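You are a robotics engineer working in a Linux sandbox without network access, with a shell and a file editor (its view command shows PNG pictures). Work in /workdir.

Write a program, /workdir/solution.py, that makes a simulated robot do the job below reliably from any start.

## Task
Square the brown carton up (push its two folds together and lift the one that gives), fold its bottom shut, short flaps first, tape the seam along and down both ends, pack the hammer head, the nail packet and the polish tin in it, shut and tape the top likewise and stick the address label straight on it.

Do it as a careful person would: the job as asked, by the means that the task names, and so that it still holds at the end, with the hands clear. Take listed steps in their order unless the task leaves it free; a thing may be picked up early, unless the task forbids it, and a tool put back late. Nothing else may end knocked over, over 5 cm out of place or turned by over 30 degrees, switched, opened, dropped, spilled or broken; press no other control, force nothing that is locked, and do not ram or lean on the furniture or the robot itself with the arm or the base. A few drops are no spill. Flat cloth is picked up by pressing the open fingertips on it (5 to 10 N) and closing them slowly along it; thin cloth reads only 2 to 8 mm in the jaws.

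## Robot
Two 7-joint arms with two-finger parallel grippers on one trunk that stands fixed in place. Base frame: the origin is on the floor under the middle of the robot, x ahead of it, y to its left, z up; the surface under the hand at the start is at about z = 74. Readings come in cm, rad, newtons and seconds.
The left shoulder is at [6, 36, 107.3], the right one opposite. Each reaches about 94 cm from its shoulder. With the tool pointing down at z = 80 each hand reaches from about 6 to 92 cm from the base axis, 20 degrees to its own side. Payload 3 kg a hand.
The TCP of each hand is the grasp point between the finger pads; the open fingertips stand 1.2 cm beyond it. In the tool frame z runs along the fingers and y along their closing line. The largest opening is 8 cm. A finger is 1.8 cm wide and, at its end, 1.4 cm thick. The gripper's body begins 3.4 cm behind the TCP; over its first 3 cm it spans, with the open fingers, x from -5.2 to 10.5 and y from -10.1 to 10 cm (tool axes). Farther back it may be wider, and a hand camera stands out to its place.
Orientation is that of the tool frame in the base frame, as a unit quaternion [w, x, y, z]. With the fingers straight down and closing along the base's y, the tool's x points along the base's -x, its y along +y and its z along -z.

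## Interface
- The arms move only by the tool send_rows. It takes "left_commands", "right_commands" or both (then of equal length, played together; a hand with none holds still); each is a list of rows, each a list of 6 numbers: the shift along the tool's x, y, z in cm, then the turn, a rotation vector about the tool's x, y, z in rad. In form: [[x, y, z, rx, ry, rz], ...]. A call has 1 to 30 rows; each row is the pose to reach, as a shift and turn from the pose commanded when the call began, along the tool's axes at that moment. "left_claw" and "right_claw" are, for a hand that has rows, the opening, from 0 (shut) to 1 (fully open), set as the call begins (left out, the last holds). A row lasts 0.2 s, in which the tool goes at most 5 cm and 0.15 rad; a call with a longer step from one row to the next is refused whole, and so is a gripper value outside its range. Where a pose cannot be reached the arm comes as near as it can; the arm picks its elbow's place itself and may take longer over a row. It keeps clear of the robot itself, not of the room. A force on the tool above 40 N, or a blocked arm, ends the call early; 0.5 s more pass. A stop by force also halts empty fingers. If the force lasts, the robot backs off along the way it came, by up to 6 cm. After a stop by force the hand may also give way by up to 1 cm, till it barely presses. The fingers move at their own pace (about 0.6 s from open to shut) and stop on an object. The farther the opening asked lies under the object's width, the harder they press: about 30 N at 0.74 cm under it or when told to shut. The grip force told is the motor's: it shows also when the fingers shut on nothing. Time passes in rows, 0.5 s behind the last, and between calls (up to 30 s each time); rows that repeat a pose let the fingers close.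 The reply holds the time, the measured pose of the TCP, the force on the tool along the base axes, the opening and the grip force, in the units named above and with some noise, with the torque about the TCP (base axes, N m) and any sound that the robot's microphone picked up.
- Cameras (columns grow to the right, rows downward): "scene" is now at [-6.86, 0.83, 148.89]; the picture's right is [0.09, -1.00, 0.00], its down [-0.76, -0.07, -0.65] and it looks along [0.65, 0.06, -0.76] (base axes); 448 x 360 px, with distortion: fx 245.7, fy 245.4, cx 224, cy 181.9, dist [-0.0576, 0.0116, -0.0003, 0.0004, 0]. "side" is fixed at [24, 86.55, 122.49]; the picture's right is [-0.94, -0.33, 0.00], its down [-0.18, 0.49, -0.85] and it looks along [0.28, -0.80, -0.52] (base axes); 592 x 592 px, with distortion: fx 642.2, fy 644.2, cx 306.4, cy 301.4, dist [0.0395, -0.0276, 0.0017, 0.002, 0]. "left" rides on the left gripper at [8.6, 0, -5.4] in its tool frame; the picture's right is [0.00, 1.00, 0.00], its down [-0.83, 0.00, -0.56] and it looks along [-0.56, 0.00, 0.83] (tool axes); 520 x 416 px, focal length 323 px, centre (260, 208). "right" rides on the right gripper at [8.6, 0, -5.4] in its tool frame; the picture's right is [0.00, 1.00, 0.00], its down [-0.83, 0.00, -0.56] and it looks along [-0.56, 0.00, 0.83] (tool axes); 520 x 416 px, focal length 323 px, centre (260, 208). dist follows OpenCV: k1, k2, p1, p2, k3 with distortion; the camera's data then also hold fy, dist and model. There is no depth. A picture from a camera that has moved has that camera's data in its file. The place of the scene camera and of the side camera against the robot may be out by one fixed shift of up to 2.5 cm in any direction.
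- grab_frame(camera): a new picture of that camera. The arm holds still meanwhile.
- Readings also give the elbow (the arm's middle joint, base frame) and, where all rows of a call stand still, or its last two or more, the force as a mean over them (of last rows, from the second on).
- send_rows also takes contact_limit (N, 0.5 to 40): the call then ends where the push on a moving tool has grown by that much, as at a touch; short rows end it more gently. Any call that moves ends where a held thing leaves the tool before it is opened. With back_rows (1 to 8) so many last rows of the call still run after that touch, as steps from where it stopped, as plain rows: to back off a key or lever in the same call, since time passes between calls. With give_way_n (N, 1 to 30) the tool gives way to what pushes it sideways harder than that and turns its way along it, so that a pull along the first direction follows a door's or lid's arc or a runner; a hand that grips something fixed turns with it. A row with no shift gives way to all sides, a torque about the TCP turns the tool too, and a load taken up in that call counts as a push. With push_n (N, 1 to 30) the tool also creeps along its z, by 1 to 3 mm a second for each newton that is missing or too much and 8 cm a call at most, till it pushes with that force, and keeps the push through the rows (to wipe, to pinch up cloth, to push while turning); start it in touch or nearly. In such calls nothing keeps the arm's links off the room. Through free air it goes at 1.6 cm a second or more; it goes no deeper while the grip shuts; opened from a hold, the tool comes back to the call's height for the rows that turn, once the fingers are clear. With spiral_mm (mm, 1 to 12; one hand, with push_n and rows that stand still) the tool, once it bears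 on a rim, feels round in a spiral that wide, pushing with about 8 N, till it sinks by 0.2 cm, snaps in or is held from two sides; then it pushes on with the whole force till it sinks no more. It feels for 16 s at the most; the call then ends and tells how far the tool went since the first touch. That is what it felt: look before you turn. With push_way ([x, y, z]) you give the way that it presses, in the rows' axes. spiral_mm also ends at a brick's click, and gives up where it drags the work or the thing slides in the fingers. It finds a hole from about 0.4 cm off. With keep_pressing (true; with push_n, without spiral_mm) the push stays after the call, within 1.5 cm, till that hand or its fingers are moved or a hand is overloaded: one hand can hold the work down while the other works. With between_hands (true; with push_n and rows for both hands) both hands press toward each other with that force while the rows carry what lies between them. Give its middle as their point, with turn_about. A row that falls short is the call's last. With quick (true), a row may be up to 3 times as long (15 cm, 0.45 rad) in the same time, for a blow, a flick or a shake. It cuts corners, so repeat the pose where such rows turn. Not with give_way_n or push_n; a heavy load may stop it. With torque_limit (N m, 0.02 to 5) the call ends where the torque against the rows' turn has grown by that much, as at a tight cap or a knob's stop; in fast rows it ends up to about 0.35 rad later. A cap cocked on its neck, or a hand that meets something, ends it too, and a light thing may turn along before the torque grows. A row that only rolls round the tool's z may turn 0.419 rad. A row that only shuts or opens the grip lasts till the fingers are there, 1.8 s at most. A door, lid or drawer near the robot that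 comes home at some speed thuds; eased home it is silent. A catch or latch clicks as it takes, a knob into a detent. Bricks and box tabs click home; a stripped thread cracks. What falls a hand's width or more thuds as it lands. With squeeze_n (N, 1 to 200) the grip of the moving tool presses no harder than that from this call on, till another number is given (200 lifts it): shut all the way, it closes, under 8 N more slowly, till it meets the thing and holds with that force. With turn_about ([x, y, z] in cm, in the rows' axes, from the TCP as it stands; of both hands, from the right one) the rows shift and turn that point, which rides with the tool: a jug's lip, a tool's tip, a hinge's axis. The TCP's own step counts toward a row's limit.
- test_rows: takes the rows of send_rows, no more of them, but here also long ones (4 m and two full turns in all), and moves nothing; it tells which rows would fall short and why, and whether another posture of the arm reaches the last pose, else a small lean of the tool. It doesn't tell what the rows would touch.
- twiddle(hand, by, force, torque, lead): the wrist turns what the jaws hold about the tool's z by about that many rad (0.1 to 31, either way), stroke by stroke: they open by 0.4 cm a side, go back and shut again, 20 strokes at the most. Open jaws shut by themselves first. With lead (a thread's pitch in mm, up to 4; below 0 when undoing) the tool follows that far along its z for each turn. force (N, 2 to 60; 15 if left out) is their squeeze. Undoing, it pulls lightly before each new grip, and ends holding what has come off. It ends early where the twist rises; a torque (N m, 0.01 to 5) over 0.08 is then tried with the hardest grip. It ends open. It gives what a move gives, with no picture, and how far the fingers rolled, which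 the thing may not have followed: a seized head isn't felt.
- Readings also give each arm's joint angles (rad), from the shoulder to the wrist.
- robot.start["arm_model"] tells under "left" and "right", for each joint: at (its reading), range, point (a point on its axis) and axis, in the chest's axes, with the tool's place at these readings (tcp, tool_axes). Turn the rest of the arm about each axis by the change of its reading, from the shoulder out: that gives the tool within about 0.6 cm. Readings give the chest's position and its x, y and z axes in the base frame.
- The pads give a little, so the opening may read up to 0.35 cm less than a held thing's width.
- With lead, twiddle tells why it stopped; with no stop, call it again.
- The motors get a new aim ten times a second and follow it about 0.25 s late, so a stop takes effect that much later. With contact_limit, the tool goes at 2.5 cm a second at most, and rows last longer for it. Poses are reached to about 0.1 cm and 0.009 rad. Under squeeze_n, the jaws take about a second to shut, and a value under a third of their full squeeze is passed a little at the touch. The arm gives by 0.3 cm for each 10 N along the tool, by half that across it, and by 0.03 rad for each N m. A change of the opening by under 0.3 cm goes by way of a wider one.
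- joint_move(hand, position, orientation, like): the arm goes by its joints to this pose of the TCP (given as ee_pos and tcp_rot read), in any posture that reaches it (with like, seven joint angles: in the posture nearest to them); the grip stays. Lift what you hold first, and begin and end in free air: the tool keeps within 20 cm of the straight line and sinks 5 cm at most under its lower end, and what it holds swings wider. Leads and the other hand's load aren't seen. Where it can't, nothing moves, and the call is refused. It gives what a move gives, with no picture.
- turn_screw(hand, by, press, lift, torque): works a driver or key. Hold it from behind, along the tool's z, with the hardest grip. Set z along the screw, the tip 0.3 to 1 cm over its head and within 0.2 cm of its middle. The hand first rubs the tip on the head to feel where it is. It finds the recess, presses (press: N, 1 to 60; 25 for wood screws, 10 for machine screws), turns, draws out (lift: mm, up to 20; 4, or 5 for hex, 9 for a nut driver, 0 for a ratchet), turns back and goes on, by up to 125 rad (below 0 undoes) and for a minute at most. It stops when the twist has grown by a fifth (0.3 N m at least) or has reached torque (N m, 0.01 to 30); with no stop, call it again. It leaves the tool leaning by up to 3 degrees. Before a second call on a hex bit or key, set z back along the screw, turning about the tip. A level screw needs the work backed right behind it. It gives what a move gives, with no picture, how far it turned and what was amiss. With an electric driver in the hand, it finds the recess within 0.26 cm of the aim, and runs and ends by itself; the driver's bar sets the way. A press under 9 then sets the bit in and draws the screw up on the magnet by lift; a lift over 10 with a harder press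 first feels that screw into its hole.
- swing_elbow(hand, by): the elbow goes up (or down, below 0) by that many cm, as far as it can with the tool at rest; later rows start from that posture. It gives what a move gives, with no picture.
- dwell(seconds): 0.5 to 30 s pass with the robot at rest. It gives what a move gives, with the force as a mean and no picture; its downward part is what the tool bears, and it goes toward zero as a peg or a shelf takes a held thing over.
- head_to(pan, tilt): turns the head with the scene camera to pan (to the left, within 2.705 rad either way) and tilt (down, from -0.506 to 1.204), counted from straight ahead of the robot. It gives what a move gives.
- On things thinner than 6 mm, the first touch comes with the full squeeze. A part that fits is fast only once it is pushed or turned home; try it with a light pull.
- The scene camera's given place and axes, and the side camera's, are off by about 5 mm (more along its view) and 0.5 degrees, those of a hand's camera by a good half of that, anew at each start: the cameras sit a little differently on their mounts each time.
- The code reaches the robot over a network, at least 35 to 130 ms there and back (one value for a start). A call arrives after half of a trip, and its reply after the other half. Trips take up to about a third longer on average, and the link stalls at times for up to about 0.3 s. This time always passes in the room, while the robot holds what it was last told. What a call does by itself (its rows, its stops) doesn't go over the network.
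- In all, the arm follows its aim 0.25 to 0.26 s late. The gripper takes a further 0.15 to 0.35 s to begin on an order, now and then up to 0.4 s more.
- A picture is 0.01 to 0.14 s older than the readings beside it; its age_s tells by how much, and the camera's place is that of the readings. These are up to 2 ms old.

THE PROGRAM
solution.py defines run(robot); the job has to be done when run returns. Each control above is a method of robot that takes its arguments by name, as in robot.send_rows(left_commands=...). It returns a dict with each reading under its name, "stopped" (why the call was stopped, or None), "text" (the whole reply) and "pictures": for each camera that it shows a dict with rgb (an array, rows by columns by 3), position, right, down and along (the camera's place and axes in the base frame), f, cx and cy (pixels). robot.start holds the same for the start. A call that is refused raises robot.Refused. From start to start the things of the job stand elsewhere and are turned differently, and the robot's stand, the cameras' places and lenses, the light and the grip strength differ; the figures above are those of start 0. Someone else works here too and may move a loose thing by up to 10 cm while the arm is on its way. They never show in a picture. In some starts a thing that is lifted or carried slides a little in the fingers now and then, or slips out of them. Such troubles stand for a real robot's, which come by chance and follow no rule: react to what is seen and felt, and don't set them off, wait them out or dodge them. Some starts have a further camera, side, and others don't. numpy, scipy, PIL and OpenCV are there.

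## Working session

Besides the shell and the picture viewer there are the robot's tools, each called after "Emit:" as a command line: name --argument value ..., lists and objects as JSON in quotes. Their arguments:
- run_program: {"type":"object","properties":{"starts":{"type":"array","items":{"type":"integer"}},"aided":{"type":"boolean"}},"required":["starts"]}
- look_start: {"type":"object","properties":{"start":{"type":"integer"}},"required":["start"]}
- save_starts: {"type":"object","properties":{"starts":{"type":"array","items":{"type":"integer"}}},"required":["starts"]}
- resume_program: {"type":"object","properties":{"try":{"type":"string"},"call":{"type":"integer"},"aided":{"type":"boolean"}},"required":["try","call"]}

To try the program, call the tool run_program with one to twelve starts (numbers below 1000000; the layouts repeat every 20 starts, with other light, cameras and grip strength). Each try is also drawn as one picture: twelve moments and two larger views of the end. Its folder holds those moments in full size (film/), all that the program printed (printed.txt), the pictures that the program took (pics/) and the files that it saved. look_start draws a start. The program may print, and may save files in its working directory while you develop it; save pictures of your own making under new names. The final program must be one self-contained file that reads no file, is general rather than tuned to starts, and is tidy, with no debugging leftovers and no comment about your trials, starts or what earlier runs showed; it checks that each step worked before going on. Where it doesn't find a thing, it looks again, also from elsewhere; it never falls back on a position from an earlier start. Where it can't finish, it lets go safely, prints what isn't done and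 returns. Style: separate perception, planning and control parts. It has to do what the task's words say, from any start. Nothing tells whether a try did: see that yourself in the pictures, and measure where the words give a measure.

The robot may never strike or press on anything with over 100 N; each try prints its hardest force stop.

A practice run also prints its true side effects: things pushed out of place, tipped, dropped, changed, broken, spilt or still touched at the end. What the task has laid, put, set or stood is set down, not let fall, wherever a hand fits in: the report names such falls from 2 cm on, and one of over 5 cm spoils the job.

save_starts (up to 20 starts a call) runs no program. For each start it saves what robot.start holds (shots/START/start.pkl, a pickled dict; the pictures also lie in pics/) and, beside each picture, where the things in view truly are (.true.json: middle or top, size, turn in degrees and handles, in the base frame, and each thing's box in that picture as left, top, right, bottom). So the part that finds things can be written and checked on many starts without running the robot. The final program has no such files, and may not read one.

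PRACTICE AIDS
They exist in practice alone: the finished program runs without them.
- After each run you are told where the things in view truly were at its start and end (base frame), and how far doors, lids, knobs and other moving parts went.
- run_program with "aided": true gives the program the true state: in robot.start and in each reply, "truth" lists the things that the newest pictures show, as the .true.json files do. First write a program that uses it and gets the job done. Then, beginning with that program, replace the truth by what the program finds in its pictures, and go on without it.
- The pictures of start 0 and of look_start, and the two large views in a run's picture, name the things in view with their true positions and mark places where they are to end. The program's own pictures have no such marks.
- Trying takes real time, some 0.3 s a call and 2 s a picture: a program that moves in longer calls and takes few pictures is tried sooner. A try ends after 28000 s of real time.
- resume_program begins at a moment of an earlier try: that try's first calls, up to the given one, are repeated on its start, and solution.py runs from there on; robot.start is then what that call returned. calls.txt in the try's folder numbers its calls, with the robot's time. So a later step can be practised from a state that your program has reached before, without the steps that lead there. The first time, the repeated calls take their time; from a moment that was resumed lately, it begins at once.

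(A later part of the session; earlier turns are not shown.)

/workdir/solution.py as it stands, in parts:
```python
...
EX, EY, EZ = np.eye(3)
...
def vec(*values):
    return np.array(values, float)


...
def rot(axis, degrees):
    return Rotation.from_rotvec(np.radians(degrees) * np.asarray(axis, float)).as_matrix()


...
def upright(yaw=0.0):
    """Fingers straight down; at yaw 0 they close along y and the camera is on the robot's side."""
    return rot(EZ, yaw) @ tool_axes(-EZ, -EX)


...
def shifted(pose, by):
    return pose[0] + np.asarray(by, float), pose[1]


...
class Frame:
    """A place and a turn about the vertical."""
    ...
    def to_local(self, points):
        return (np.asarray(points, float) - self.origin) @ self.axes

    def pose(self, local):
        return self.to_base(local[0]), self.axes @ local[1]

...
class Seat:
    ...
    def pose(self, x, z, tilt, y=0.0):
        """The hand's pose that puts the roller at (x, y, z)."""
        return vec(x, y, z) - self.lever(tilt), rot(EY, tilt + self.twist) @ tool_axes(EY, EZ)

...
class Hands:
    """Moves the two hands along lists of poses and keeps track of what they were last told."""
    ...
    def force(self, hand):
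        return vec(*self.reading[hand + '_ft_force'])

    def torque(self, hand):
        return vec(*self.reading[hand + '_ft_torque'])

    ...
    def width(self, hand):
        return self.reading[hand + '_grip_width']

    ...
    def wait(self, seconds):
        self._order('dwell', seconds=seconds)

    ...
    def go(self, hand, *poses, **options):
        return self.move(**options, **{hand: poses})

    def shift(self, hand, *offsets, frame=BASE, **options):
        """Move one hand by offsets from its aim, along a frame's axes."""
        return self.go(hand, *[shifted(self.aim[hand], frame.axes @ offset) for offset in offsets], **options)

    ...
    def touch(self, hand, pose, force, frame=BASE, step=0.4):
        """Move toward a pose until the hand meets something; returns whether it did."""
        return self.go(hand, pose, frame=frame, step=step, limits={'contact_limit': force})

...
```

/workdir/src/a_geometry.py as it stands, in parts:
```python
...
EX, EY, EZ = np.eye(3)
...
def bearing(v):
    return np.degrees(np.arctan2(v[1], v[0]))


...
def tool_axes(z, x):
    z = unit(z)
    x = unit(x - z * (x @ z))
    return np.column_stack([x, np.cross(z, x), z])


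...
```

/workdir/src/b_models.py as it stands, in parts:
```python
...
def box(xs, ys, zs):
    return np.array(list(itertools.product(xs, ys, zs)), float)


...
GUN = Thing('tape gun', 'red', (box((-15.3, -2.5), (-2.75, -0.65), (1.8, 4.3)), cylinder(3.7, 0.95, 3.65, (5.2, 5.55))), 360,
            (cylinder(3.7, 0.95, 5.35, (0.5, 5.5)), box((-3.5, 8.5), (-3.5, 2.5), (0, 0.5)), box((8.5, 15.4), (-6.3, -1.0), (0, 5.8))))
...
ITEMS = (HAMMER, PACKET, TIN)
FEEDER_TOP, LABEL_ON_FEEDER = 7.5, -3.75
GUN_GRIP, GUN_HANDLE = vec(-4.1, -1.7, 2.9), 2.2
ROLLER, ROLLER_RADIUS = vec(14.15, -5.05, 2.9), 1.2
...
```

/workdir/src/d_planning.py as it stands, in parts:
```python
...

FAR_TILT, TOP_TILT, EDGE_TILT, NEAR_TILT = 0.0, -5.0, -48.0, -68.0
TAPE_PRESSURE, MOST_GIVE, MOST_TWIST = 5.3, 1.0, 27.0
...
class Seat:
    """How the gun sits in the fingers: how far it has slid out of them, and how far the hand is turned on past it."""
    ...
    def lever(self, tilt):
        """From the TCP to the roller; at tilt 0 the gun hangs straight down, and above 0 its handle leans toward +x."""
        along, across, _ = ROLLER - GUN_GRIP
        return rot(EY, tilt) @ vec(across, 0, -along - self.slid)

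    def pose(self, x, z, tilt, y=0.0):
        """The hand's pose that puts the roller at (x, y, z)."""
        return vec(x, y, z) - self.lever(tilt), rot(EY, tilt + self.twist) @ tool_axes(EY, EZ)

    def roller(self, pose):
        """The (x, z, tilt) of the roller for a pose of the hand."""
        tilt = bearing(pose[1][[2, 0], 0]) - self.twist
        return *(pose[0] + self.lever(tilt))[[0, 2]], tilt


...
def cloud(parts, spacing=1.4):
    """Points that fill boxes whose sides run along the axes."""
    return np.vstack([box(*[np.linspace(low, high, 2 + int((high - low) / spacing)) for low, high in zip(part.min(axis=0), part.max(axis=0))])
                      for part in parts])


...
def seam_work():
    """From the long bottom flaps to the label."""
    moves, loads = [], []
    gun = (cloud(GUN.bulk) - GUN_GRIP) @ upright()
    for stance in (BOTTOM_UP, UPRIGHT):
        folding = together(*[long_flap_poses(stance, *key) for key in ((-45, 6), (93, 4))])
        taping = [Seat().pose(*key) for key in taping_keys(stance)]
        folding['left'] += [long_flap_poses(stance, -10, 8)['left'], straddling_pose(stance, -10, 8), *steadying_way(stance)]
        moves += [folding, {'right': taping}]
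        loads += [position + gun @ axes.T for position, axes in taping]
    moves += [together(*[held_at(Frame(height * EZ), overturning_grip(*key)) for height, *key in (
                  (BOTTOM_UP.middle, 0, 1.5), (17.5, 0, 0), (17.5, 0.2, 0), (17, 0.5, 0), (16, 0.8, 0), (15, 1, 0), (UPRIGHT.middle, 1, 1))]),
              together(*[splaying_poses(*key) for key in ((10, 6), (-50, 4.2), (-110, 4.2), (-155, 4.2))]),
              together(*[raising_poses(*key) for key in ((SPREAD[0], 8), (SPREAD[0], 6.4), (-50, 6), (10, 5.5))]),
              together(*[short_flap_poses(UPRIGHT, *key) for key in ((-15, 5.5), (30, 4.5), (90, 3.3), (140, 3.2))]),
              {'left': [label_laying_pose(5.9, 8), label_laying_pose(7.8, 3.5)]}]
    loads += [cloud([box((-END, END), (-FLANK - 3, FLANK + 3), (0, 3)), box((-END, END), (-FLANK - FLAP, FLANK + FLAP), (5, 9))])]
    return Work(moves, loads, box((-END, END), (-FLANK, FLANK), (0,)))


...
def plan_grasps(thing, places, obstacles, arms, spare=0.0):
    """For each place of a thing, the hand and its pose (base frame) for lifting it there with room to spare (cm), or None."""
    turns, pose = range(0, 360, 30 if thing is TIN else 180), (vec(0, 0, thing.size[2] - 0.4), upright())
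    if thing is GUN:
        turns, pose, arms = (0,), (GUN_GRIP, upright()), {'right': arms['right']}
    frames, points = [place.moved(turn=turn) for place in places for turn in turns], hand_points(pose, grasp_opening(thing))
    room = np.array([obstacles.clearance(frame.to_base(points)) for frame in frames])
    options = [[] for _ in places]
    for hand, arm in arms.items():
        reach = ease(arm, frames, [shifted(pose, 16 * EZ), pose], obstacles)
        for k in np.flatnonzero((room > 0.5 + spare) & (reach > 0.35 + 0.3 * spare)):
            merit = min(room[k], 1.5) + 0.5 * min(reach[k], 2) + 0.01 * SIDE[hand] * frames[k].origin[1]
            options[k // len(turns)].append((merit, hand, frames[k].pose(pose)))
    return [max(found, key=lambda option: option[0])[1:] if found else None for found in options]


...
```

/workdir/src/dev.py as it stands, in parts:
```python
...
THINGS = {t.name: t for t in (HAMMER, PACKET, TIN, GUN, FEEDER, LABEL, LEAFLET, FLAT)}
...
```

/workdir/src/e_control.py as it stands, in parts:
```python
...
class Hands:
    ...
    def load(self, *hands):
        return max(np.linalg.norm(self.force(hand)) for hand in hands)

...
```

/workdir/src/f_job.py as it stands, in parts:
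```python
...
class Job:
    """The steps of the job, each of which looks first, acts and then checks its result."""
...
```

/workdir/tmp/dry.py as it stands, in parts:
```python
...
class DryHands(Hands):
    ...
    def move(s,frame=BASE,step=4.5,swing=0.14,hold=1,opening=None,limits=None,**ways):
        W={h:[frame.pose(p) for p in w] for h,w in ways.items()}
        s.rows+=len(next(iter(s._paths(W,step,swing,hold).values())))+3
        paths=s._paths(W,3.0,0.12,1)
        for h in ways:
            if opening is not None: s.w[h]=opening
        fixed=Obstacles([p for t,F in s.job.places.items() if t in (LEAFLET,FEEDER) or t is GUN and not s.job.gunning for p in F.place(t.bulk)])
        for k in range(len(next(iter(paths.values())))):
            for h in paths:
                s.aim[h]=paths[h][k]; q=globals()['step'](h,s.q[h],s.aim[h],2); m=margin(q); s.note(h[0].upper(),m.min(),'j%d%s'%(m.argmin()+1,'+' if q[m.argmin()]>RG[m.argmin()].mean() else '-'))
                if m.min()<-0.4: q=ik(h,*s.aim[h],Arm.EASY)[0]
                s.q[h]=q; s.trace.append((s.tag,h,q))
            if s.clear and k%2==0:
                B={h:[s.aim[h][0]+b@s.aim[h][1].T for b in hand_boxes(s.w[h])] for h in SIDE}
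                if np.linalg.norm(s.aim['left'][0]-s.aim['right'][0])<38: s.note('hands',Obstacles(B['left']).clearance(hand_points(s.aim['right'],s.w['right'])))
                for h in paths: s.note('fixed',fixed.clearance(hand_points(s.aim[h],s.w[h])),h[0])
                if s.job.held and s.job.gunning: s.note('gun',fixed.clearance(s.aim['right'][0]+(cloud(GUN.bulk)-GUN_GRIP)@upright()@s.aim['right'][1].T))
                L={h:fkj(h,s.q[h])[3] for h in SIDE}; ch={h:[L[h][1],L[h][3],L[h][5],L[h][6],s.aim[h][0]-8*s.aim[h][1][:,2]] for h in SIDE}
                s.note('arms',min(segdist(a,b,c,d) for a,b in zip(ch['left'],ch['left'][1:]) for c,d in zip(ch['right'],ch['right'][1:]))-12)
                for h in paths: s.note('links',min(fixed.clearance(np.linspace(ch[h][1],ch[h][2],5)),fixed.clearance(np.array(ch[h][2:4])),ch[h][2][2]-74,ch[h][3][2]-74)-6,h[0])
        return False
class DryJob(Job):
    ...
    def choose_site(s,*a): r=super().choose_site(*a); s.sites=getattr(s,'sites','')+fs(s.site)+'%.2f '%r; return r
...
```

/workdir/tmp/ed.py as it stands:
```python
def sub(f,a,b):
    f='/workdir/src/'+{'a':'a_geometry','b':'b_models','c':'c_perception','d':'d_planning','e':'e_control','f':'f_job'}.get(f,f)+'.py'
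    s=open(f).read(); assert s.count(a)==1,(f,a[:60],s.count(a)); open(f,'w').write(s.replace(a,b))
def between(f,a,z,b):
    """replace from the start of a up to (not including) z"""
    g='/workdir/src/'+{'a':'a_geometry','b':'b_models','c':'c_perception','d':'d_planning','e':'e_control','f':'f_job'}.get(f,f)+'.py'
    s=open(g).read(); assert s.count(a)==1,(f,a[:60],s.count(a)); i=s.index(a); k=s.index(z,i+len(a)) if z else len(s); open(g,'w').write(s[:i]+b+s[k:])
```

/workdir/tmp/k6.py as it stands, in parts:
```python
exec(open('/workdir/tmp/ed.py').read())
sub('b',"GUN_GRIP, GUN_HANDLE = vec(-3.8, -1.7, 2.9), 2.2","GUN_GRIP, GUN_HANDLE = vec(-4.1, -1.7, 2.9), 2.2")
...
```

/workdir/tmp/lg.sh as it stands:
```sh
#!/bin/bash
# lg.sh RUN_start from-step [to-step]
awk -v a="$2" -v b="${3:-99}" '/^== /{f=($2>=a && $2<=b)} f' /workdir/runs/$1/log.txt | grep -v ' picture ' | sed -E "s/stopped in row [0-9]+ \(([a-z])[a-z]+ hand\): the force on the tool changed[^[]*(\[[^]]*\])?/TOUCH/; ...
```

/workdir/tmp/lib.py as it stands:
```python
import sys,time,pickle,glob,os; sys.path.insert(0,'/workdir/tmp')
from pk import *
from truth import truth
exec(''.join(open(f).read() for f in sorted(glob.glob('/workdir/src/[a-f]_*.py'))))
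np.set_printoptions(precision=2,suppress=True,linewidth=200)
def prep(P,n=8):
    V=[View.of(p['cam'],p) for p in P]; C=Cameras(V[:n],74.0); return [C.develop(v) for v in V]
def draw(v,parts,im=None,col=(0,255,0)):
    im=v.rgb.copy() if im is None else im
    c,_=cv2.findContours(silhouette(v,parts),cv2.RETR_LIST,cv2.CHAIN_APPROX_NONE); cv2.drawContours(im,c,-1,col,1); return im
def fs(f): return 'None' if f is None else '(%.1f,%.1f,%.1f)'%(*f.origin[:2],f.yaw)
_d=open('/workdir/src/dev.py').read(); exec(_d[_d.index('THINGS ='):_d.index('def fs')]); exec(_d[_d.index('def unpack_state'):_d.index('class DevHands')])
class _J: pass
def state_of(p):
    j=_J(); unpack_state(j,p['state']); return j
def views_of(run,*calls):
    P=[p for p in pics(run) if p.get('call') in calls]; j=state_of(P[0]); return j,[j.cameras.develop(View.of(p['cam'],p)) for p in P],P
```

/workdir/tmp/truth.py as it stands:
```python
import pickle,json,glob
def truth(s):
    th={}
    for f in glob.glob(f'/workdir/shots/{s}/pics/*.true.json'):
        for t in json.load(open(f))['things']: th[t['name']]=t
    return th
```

```bash
cd /workdir; W=190 tmp/lg.sh 064_start80 6 6 | grep -v near: | sed -n '/found tape gun/,$p' | head -75
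```

```text
 found tape gun (57.4,-16.6,10.3) [([57.4, -16.6], 10.0, 0)]
100 s6 L[-7. 0.9 17.6] F[-3.1 -2. 15.7] T0.23 w6.34 R[-1.8 -31.2 7.5] F[0.9 0.1 0. ] T0.02 w4.57 
101 s6 c L[-7. 0.9 17.6] F[-3.9 -1.2 16. ] T0.22 w6.34 R[-2.1 -31.1 2.8] F[0.2 -0. -0.2] T0.04 w4.57 
102 s6 L[-7. 0.9 17.6] F[-3.5 -0.4 15.2] T0.22 w6.33 R[-2. -31.1 2.8] F[0.1 -0.7 -0.2] T0.07 w2.18 
103 s6 L[-7. 0.9 17.6] F[-4.5 -0.7 17.9] T0.24 w6.33 R[-1.9 -31.1 29.3] F[-0.7 0.2 -4.3] T0.29 w2.18 
104 s6 L[-7. 0.8 17.6] F[-1.7 1.1 18. ] T0.19 w6.33 R[16.1 0.1 30.2] F[-0.7 -0.8 -4. ] T0.11 w2.18 
105 s6 c L[-7. 0.8 17.6] F[-1.6 -0.3 18.5] T0.22 w6.33 R[14.5 -0. 30.1] F[1.6 -0. -5.5] T0.18 w2.18 TOUCH
106 s6 L[-7. 0.8 17.6] F[-1.4 0.4 18.1] T0.24 w6.33 R[13.9 -0. 30.2] F[4.2 -0.2 -4.2] T0.66 w2.21 
107 s6 L[-7. 0.8 17.6] F[-0.8 1.1 17.9] T0.24 w6.33 R[13.7 0. 30.1] F[3.8 0.5 -4.4] T0.68 w2.24 
108 s6 L[-7. 0.8 17.6] F[-2.4 -0. 17.6] T0.23 w6.33 R[13.7 0. 30.1] F[3.5 0.4 -4.8] T0.66 w2.24 
109 s6 L[-7. 0.8 17.6] F[-1.7 0.2 17.7] T0.21 w6.36 R[13.7 -0. 30.3] F[5.4 0.5 -4.4] T0.78 w2.54 
110 s6 L[-7. 0.8 17.6] F[-2.5 -0.7 17.4] T0.21 w6.36 R[13.8 -0. 30.4] F[5.5 0.3 -4.3] T0.89 w2.64 
111 s6 L[-7. 0.8 17.6] F[-2.4 0.6 18.6] T0.22 w6.36 R[13.7 -0. 31.6] F[5.6 -0.7 -4.3] T0.87 w2.65 
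112 s6 L[-7. 0.8 17.6] F[-1.8 -0.2 17.8] T0.28 w6.36 R[13.7 0. 32.7] F[4.8 0.3 -4.7] T0.74 w2.65 
113 s6 L[-7. 0.8 17.6] F[-4.2 0.1 18.5] T0.28 w6.36 R[13.7 0. 33. ] F[5.2 0.7 -4.5] T0.94 w2.86 
114 s6 L[-7. 0.8 17.6] F[-4.8 -0.5 16.2] T0.19 w6.36 R[13.7 0. 34.2] F[4.6 0.3 -4.2] T0.87 w2.86 
115 s6 L[-7. 0.8 17.6] F[-2.9 -0.5 15.2] T0.25 w6.36 R[13.6 0.1 34.5] F[1.2 0.5 -3.3] T0.19 w2.28 
116 s6 L[-7. 0.8 17.6] F[-3.9 0.4 15.5] T0.21 w6.36 R[11.7 0.1 37.2] F[0.1 -0.1 -3.6] T0.10 w2.18 
117 s6 L[-7. 0.8 17.6] F[-3.9 0.4 16.3] T0.24 w6.36 R[11.2 0. 36.9] F[0.4 -0.1 -4. ] T0.12 w2.18 
118 s6 p L[-7. 0.8 17.6] F[-3.2 -0.3 15.5] T0.18 w6.36 R[11.2 0. 36.6] F[0.2 -0.9 3.1] T0.19 w2.18 
119 s6 p L[-7. 0.8 17.6] F[-2.9 0.5 15.8] T0.20 w6.36 R[9.3 0.1 36.6] F[0.9 1. 2.4] T0.15 w2.18 
120 s6 p L[-7. 0.8 17.6] F[-3.1 -0.7 15.4] T0.17 w6.36 R[6.8 0.1 36.6] F[1. -0.3 4.5] T0.11 w2.18 
121 s6 L[-0. 6.3 17.9] F[-3.2 -0. 0.4] T0.08 w6.34 R[7. -0. 36.6] F[4.3 -0.4 3.7] T0.55 w2.18 
122 s6 p L[0. 6.3 17.7] F[-7.1 2. 18.6] T0.08 w6.34 R[6.9 -0. 36.6] F[3.7 -0.3 3.4] T0.61 w2.18 
123 s6 p L[0. 6.2 17.7] F[-5.4 -0.5 16.5] T0.14 w6.29 R[-5.4 -0. 33.8] F[4.5 -0.9 2.6] T1.15 w3.09 
 TROUBLE the roller does not run on the seam ['run_gun', 'tape_seam', 'roll_on_top', 'check']
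124 s6 L[0.1 6.3 17.7] F[-6.1 1.3 18.9] T0.21 w6.39 R[-6.7 0.2 42.6] F[-0.5 0.3 -4.3] T0.26 w2.20 
125 s6 L[0.1 6.3 17.7] F[-1.7 -0.1 17.7] T0.18 w6.40 R[-1.6 -31.2 5.3] F[0.6 -0. -2.2] T0.19 w2.20 
126 s6 c L[0.1 6.3 17.7] F[-3. -0.6 15.5] T0.16 w6.40 R[-1.6 -31.1 2.8] F[-0.7 1.2 -1.9] T0.11 w2.20 TOUCH
127 s6 L[0.1 6.3 17.7] F[-3.8 1.6 19.2] T0.18 w6.40 R[-1.6 -31.2 2.9] F[0.7 0.1 -0.8] T0.01 w3.20 
128 s6 L[0.2 6.3 17.7] F[-2.6 0.4 17.5] T0.13 w6.40 R[-1.5 -31.3 16.8] F[-0. -0.1 -0.7] T0.03 w3.20 
129 s6 L[0.2 6.3 17.7] F[-2.6 0.5 18.3] T0.14 w6.40 R[ 7.3 -15.8 32.9] F[-0.2 0. -0.5] T0.04 w7.99 
 carton (52.4,14.6,-6.7) [90 90 90] true (52.2,14.8,-3.6) bbf=91 btf=4 bw=88 fbf=53 ftf=0 lbf=98 ltf=0 lw=92 rbf=95 rtf=0 rw=92
131 s6 L[-0. 3.9 17.7] F[-2. -0.4 16.3] T0.14 w6.40 R[ 5.1 -33.2 19.9] F[-0.4 0.6 0.2] T0.05 w7.99 
 found tape gun (59.4,-16.2,10.4) [([57.4, -16.6], 10.0, 0)]
133 s6 L[-0. 3.9 17.7] F[-2.4 0.2 17.2] T0.16 w6.40 R[ 7.3 -32.7 19.8] F[1.2 -0.3 -0.5] T0.01 w7.99 
 found tape gun (59.4,-16.2,10.5) [([59.4, -16.2], 10.0, 0)]
135 s6 L[0. 4. 17.7] F[1.4 -0.8 15.1] T0.16 w6.40 R[ 6.9 -32.6 7.3] F[-0.5 0.1 0.2] T0.04 w4.60 
136 s6 c L[0. 3.9 17.7] F[1.3 0.4 17.5] T0.16 w6.40 R[ 7.2 -32.6 2.9] F[-0.1 -0.3 -0.4] T0.05 w4.60 
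137 s6 L[0. 3.9 17.7] F[0.2 -0.3 17.9] T0.14 w6.40 R[ 7.2 -32.6 2.9] F[0.6 -0.5 1. ] T0.11 w2.20 
138 s6 L[0. 3.9 17.7] F[-1.1 -0.3 17.2] T0.15 w6.40 R[ 5.2 -33.3 29.4] F[-0.2 0.6 -4.9] T0.28 w2.20 
139 s6 L[0. 3.9 17.7] F[-0.3 -0. 17.9] T0.13 w6.40 R[15.9 -0.1 30.3] F[0.5 -0.3 -4.6] T0.11 w2.20 
140 s6 c L[0. 3.9 17.7] F[-1. -0.1 18.2] T0.16 w6.40 R[14.1 -0.1 30.2] F[1. 0.7 -3.3] T0.11 w2.20 TOUCH
141 s6 L[0. 3.9 17.7] F[-1.1 -0. 18.2] T0.14 w6.40 R[13.6 -0.1 30.2] F[4.1 -0.1 -4.3] T0.58 w2.25 
142 s6 L[0. 3.9 17.7] F[-1.7 -0.3 18.5] T0.13 w6.40 R[13.4 -0. 30.2] F[4.1 -0.1 -4.1] T0.68 w2.26 
143 s6 L[0. 3.9 17.7] F[-1.7 -0.5 18.1] T0.09 w6.40 R[13.5 -0.1 30.4] F[4.1 -0. -4.3] T0.73 w2.46 
144 s6 L[0. 3.9 17.7] F[-1.6 -1.1 18.1] T0.15 w6.40 R[13.4 -0. 30.5] F[5.7 0.9 -3.4] T0.89 w2.67 
145 s6 L[0. 3.9 17.7] F[-0.9 -0.6 18.4] T0.14 w6.40 R[13.5 -0. 31.7] F[4.1 0.4 -4.6] T0.72 w2.67 
146 s6 L[-0. 3.9 17.7] F[-1.7 0.5 18.3] T0.20 w6.40 R[13.5 0. 31.9] F[5.7 1.2 -4.7] T0.99 w2.92 
147 s6 L[-0. 3.9 17.7] F[-2.4 -0.2 18.8] T0.15 w6.39 R[13.5 -0. 33.2] F[5.9 0.5 -3.8] T0.95 w2.93 
148 s6 L[-0. 3.9 17.7] F[-1.9 -0.3 17.7] T0.16 w6.39 R[13.5 -0. 34.5] F[5.9 -0.2 -4.2] T0.88 w2.93 
149 s6 L[0. 3.9 17.7] F[-2. -0.7 17.5] T0.13 w6.39 R[13.4 0.1 34.8] F[1.1 -0.1 -3.3] T0.17 w2.30 
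150 s6 L[0. 3.9 17.7] F[-0.9 -1.1 16.8] T0.13 w6.39 R[11.5 0. 37.4] F[-0.3 0.6 -5.1] T0.13 w2.21 
151 s6 L[0. 3.9 17.7] F[-0.3 -0.2 18.1] T0.16 w6.39 R[11. 0.1 37.1] F[-0.1 -0.1 -4. ] T0.14 w2.21 
152 s6 p L[0. 3.9 17.7] F[0.3 0.4 17. ] T0.09 w6.39 R[11. 0. 36.4] F[-0.3 -1. 3. ] T0.20 w2.21 
153 s6 p L[0. 3.9 17.7] F[-0.8 -0.6 18.5] T0.13 w6.39 R[9.3 0.1 36.4] F[2. 0.1 2.7] T0.10 w2.21 
154 s6 p L[-0. 4. 17.7] F[-1.4 -0.9 17.4] T0.17 w6.37 R[7. -0.1 36.5] F[4.1 -0.6 2.7] T0.72 w2.24 
 TROUBLE the roller does not run on the seam ['run_gun', 'tape_seam', 'roll_on_top', 'check']
155 s6 L[0. 3.9 17.7] F[-4.1 -1.8 18.3] T0.16 w6.41 R[7.7 0.2 45.3] F[-0.7 0.9 -4.4] T0.10 w2.19 
156 s6 L[0. 3.9 17.7] F[-0.6 -0.9 17.8] T0.13 w6.42 R[ 5.2 -33.2 5.1] F[0.9 -0.3 -1.9] T0.24 w2.19 
157 s6 c L[0. 3.9 17.7] F[-0.5 -0.5 17.5] T0.16 w6.42 R[ 5.1 -33.2 2.9] F[0.1 0. -3.5] T0.13 w2.19 TOUCH
158 s6 L[0. 3.9 17.7] F[-0.3 -0.2 17.7] T0.10 w6.42 R[ 5.1 -33.1 2.8] F[-0.2 -0.4 0.3] T0.03 w3.19 
159 s6 L[0. 3.9 17.7] F[-0.2 -0.9 17.4] T0.15 w6.42 R[ 5.3 -33.3 16.8] F[0.5 0.4 0.7] T0.04 w3.19 
160 s6 L[0. 3.9 17.7] F[-0.6 -0.8 17.3] T0.15 w6.42 R[11.2 -16.1 32.7] F[-0.7 0.1 -0.4] T0.07 w7.98 
 carton (52.3,14.6,-6.8) [90 90 90] true (52.1,14.8,-4.0) bbf=91 btf=3 bw=89 fbf=53 ftf=0 lbf=101 ltf=0 lw=91 rbf=95 rtf=0 rw=91
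162 s6 L[0. 4. 17.7] F[-0.2 -1. 17.6] T0.13 w6.38 R[ 5.3 -33.2 19.9] F[0.3 -0.3 0.1] T0.03 w7.98 
 found tape gun (58.2,-16.3,10.8) [([59.4, -16.2], 10.0, 0)]
164 s6 L[0. 4. 17.7] F[0.4 0.3 15.1] T0.09 w6.40 R[ 6. -32.8 7.4] F[0.7 -0.1 0.8] T0.06 w4.56 
165 s6 c L[0. 4. 17.7] F[-0.4 0.3 16.8] T0.16 w6.38 R[ 6.1 -32.8 3. ] F[-0.4 0.4 0.4] T0.04 w4.56 
166 s6 L[0. 4. 17.7] F[0.1 0.5 17.5] T0.14 w6.38 R[ 6.1 -32.7 3.1] F[0.3 0.3 3.4] T0.16 w2.18 
167 s6 L[0.1 4. 17.7] F[0.2 -0.2 16.5] T0.16 w6.38 R[ 5.2 -33.1 29.3] F[0.7 0.1 0.1] T0.01 w0.01 stopped in row 11 (right hand): the held thing left the tool; the commanded pose is now the m
 TROUBLE a move was stopped (stopped in row 11 (right hand): the held thing left the tool; the commanded pose is now the measured one) ['run_gun', 'take_gun', 'travel', 'move', 'move']
```

```bash
cd /workdir; cat > tmp/x4.py <<'EOF'
import sys,glob
src=''.join(open(f).read() for f in sorted(glob.glob('/workdir/src/[a-e]_*.py')))
src+='''
np.set_printoptions(precision=2,suppress=True,linewidth=200)
def run(robot):
    H=Hands(robot); G=Frame(vec(57.4,-16.6,74),10)
    def gun():
        r=robot.grab_frame(camera='right'); T=r['truth']; T=T['things'] if isinstance(T,dict) else T
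        return [t for t in T if t['name']=='red tape gun'][0]
    for incl,grip in %s:
        gp=(vec(*grip),rot(EY,-incl)@upright()); pose=G.pose(gp)
        try:
            H.go('right',shifted(pose,4.5*EZ),opening=4.6)
            print(incl,grip,'met',H.touch('right',pose,3,step=0.4),G.to_local(H.pose('right')[0])); H.grip('right',0); print(' w',H.width('right'),H.force('right'),H.torque('right'))
            H.go('right',shifted(pose,12*EZ),hold=3); t=gun(); print(' lifted',t['centre'],t.get('tilt'),H.torque('right'))
            H.wait(5); t=gun(); print(' later',t['centre'],t.get('tilt'))
            H.go('right',shifted(pose,2.5*EZ),hold=3); H.touch('right',shifted(pose,-1.5*EZ),5); H.grip('right',3.4,4); H.shift('right',8*EZ)
            t=gun(); G2=Frame(vec(*t['centre'][:2],74),t['yaw']); print(' gun',G.to_local(G2.origin),t['yaw']); G=G2
        except Trouble as t: print(t); return
'''%sys.argv[1]
open('/workdir/solution.py','w').write(src)
EOF
python tmp/x4.py "[(0,(-4.1,-1.7,2.9)),(10,(-4.1,-1.7,2.9)),(14,(-4.1,-1.7,2.9)),(20,(-4.1,-1.7,2.9))]"
```

```text
(no output)
```

Emit:
resume_program --try "060_start80" --call 98 --aided true

```text
start 80: the program ran to its end; ended at 418 s after 48 calls; force stops 0; side effects: order carton back bottom is still touched; order carton front bottom is still touched; picture: runs/065_start80/film.png
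truly, at the start (base frame, cm): brown carton middle [51.0, 19.0, 74.2], turned -90.0 degrees; hammer head middle [41.1, 45.2, 75.5], turned -103.0 degrees; brown carton inside top [47.0, 19.0, 81.3], turned -90.0 degrees; nail packet middle [50.7, 35.5, 75.4], turned -49.0 degrees; polish tin middle [45.3, -30.5, 75.6], turned -61.0 degrees; address label middle [61.3, 43.0, 81.5], turned -90.0 degrees; brown carton back bottom flap middle [42.9, 5.0, 75.1], turned to 0.0 degrees (shut 90.0, open 0.0); brown carton right bottom flap middle [43.3, 2.0, 74.4], turned to -0.0 degrees (shut 90.0, open 0.0); brown carton back wall middle [51.0, 5.0, 75.1], turned to 178.0 degrees (shut 90.0, open 0.0); brown carton left bottom flap middle [43.3, 22.0, 74.8], turned to 0.0 degrees (shut 90.0, open 0.0); brown carton front bottom flap middle [42.9, 19.0, 74.2], turned to 0.0 degrees (shut 90.0, open 0.0); red tape gun middle [57.4, -16.6, 76.9], turned 10.0 degrees; brown carton left wall middle [51.0, 22.0, 74.8], turned to 2.0 degrees (shut 90.0, open 0.0); brown carton back top flap middle [59.1, 5.0, 75.1], turned to 0.0 degrees (shut 90.0, open 0.0); label feeder middle [65.1, 43.0, 77.7], turned -90.0 degrees; brown carton left top flap middle [58.7, 22.0, 74.8], turned to 0.0 degrees (shut 90.0, open 0.0)
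truly, at the end (base frame, cm): brown carton middle [53.4, 5.3, 85.6], turned 6.0 degrees; hammer head middle [41.0, 45.2, 75.5], turned -99.0 degrees; brown carton inside top [52.5, 12.4, 89.6], turned 6.0 degrees; nail packet middle [46.2, 56.8, 75.4], turned -5.0 degrees; polish tin middle [45.3, -30.5, 75.6], turned -61.0 degrees; address label middle [61.3, 43.0, 81.5], turned -90.0 degrees; brown carton left bottom flap middle [46.3, 11.5, 89.4], turned to 96.1 degrees (shut 90.0, open 0.0); brown carton left wall middle [42.8, 11.3, 85.6], turned to 87.3 degrees (shut 90.0, open 0.0); brown carton back bottom flap middle [52.8, 16.1, 90.2], turned to 90.5 degrees (shut 90.0, open 0.0); brown carton front bottom flap middle [53.0, 8.8, 90.2], turned to 90.5 degrees (shut 90.0, open 0.0); red tape gun middle [57.6, -16.3, 76.9], turned 10.0 degrees; brown carton back wall middle [52.4, 19.6, 85.6], turned to 92.7 degrees (shut 90.0, open 0.0); brown carton right bottom flap middle [59.4, 13.3, 89.5], turned to 95.1 degrees (shut 90.0, open 0.0); brown carton left top flap middle [42.8, 11.3, 77.9], turned to 0.0 degrees (shut 90.0, open 0.0); brown carton back top flap middle [52.4, 19.5, 77.5], turned to 1.0 degrees (shut 90.0, open 0.0); brown carton right wall middle [63.0, 13.6, 85.6], turned to 87.3 degrees (shut 90.0, open 0.0)
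truly, parts that move: brown carton back bottom flap turns from 90 (shut) to 0 (open) degrees: 0 at the start, 0 to 90.5 on the way, 90.5 at the end; brown carton right bottom flap turns from 90 (shut) to 0 (open) degrees: -0 at the start, -0 to 95.1 on the way, 95.1 at the end; brown carton back wall turns from 90 (shut) to 0 (open) degrees: 178 at the start, 92.7 to 178 on the way, 92.7 at the end; brown carton left bottom flap turns from 90 (shut) to 0 (open) degrees: 0 at the start, 0 to 96.1 on the way, 96.1 at the end; brown carton front bottom flap turns from 90 (shut) to 0 (open) degrees: 0 at the start, 0 to 90.5 on the way, 90.5 at the end; brown carton left wall turns from 90 (shut) to 0 (open) degrees: 2 at the start, 2 to 87.3 on the way, 87.3 at the end; brown carton back top flap turns from 90 (shut) to 0 (open) degrees: 0 at the start, 0 to 1.3 on the way, 1 at the end; brown carton left top flap turns from 90 (shut) to 0 (open) degrees: 0 at the start, 0 to 0 on the way, 0 at the end
0 (-4.1, -1.7, 2.9) met False [-4.15 -1.67  2.76]
 w 2.19 [-0.7 -0.6  0.7] [-0.08 -0.29 -0.1 ]
 lifted [57.6, -16.4, 87.6] 18 [-0.13  0.25  0.01]
 later [57.6, -16.4, 87.6] 18
 gun [0.12 0.08 0.  ] 10.0
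10 (-4.1, -1.7, 2.9) met False [-4.04 -1.66  3.05]
 w 2.18 [0.9 0.4 0.8] [ 0.05  0.03 -0.05]
 lifted [57.3, -16.6, 88.1] 10 [-0.17  0.25  0.01]
 later [57.3, -16.6, 88.1] 10
 gun [0.03 0.2  0.  ] 10.0
14 (-4.1, -1.7, 2.9) met False [-4.12 -1.72  2.83]
 w 2.19 [ 0.2 -0.1  0. ] [-0.02 -0.02  0.05]
 lifted [57.6, -16.5, 88.8] 4 [-0.1   0.27 -0.01]
 later [57.6, -16.4, 88.8] 4
 gun [ 0.2  -0.03  0.  ] 10.0
20 (-4.1, -1.7, 2.9) met True [-4.01 -1.65  3.23]
 w 2.21 [-0.8 -0.2  2.1] [ 0.12 -0.01  0.03]
 lifted [57.3, -16.3, 88.4] 0 [-0.1   0.25  0.02]
 later [57.3, -16.3, 88.4] 0
 gun [-0.1   0.02  0.  ] 10.0
```

```bash
cd /workdir
cat > tmp/k8.py <<'EOF'
exec(open('/workdir/tmp/ed.py').read())
sub('b',"GUN_GRIP, GUN_HANDLE = vec(-4.1, -1.7, 2.9), 2.2","""GUN_HANDLE = 2.2
# The hand leans back until its camera lies on the handle, since the gun would sag that far in a weak grip.
GUN_GRIP = vec(-4.0, -1.7, 3.05), rot(EY, -18.5) @ upright()""")
sub('d',"along, across, _ = ROLLER - GUN_GRIP\n        return rot(EY, tilt) @ vec(across, 0, -along - self.slid)","return rot(EY, tilt) @ HANGING @ (ROLLER + self.slid * EX - GUN_GRIP[0])")
sub('d',"rot(EY, tilt + self.twist) @ tool_axes(EY, EZ)","rot(EY, tilt + self.twist) @ HANGING @ GUN_GRIP[1]")
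sub('d',"tilt = bearing(pose[1][[2, 0], 0]) - self.twist","tilt = -bearing(pose[1][[0, 2], 1]) - self.twist")
sub('d',"FAR_TILT, TOP_TILT, EDGE_TILT, NEAR_TILT =","HANGING = np.column_stack([-EZ, EX, -EY])       # the gun's axes at tilt 0\nFAR_TILT, TOP_TILT, EDGE_TILT, NEAR_TILT =")
sub('d',"gun = (cloud(GUN.bulk) - GUN_GRIP) @ upright()","gun = (cloud(GUN.bulk) - GUN_GRIP[0]) @ GUN_GRIP[1]")
sub('d',"(0,), (GUN_GRIP, upright()), {'right'","(0,), GUN_GRIP, {'right'")
EOF
python tmp/k8.py; sed -i "s/(cloud(GUN.bulk)-GUN_GRIP)@upright()/(cloud(GUN.bulk)-GUN_GRIP[0])@GUN_GRIP[1]/" tmp/dry.py; cat > tmp/k9.py <<'EOF'
exec(open('/workdir/tmp/lib.py').read())
LAY=pickle.load(open('/workdir/tmp/layouts.pkl','rb')); S0=pickle.load(open('/workdir/shots/0/start.pkl','rb'))
class Bot: start=S0; Refused=ValueError
S=Seat(0.5,12); p=S.pose(3,4,-30); print(S.roller(p), np.round(HANGING@upright()-tool_axes(EY,EZ),3).any())
for k in map(int,sys.argv[1:]):
    o='%2d %s'%(k,LAY[k]['d'].round())
    for incl,z in ((0,2.9),(15,2.4),(18.5,3.05)):
        GUN_GRIP=vec(-4,-1.7,z),rot(EY,-incl)@upright()
        j=Job(Bot); P=LAY[k]; d=P['d']; j.places={THINGS[n]:Frame(vec(*P[n][0],74),P[n][1]) for n in THINGS if n in P and n!='address label'}
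        j.table=np.float32(box((33.5+d[0],103+d[0]),(-50+d[1],66+d[1]),(0,))[[0,1,3,2],None,:2])
        r=j.choose_site(seam_work(),(-5,0,5,10,15),ITEMS); o+='  %s %.2f'%(fs(j.site),r)
    print(o,flush=True)
EOF
(python tmp/k9.py 0 12 13 7 19 > tmp/o1.txt &  python tmp/k9.py 15 11 10 4 6 > tmp/o2.txt; wait); cat tmp/o1.txt tmp/o2.txt
```

```text
(np.float64(3.0), np.float64(4.0), np.float64(-30.0)) False
 0 [0. 0.]  (53.0,13.0,2.5) 1.00  (51.0,15.0,12.5) 0.98  (51.0,15.0,15.0) 0.89
12 [-10.  -5.]  (46.0,5.0,-2.5) 0.12  (45.0,10.0,12.5) 0.08  (45.0,10.0,12.5) 0.08
13 [-10. -10.]  (49.0,2.0,-7.5) 0.27  (44.0,9.0,12.5) -0.01  (44.0,9.0,12.5) -0.06
 7 [ -5. -10.]  (41.0,9.0,5.0) 0.18  (50.0,4.0,2.5) 0.12  (53.0,3.0,2.5) 0.08
19 [-10. -10.]  (45.0,9.0,2.5) 0.36  (47.0,8.0,7.5) 0.24  (46.0,10.0,12.5) 0.12
(np.float64(3.0), np.float64(4.0), np.float64(-30.0)) False
15 [-10. -10.]  (48.0,6.0,-2.5) 0.48  (46.0,10.0,10.0) 0.32  (47.0,10.0,12.5) 0.19
11 [ -5. -10.]  (50.0,5.0,-5.0) 0.58  (51.0,7.0,5.0) 0.40  (51.0,8.0,7.5) 0.36
10 [15. -5.]  (60.0,13.0,0.0) 0.86  (60.0,11.0,2.5) 0.74  (60.0,10.0,2.5) 0.65
 4 [-5.  0.]  (49.0,11.0,2.5) 0.88  (54.0,10.0,12.5) 0.60  (54.0,10.0,7.5) 0.60
 6 [-10.   5.]  (48.0,17.0,2.5) 0.64  (49.0,16.0,12.5) 0.71  (49.0,16.0,15.0) 0.67
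```

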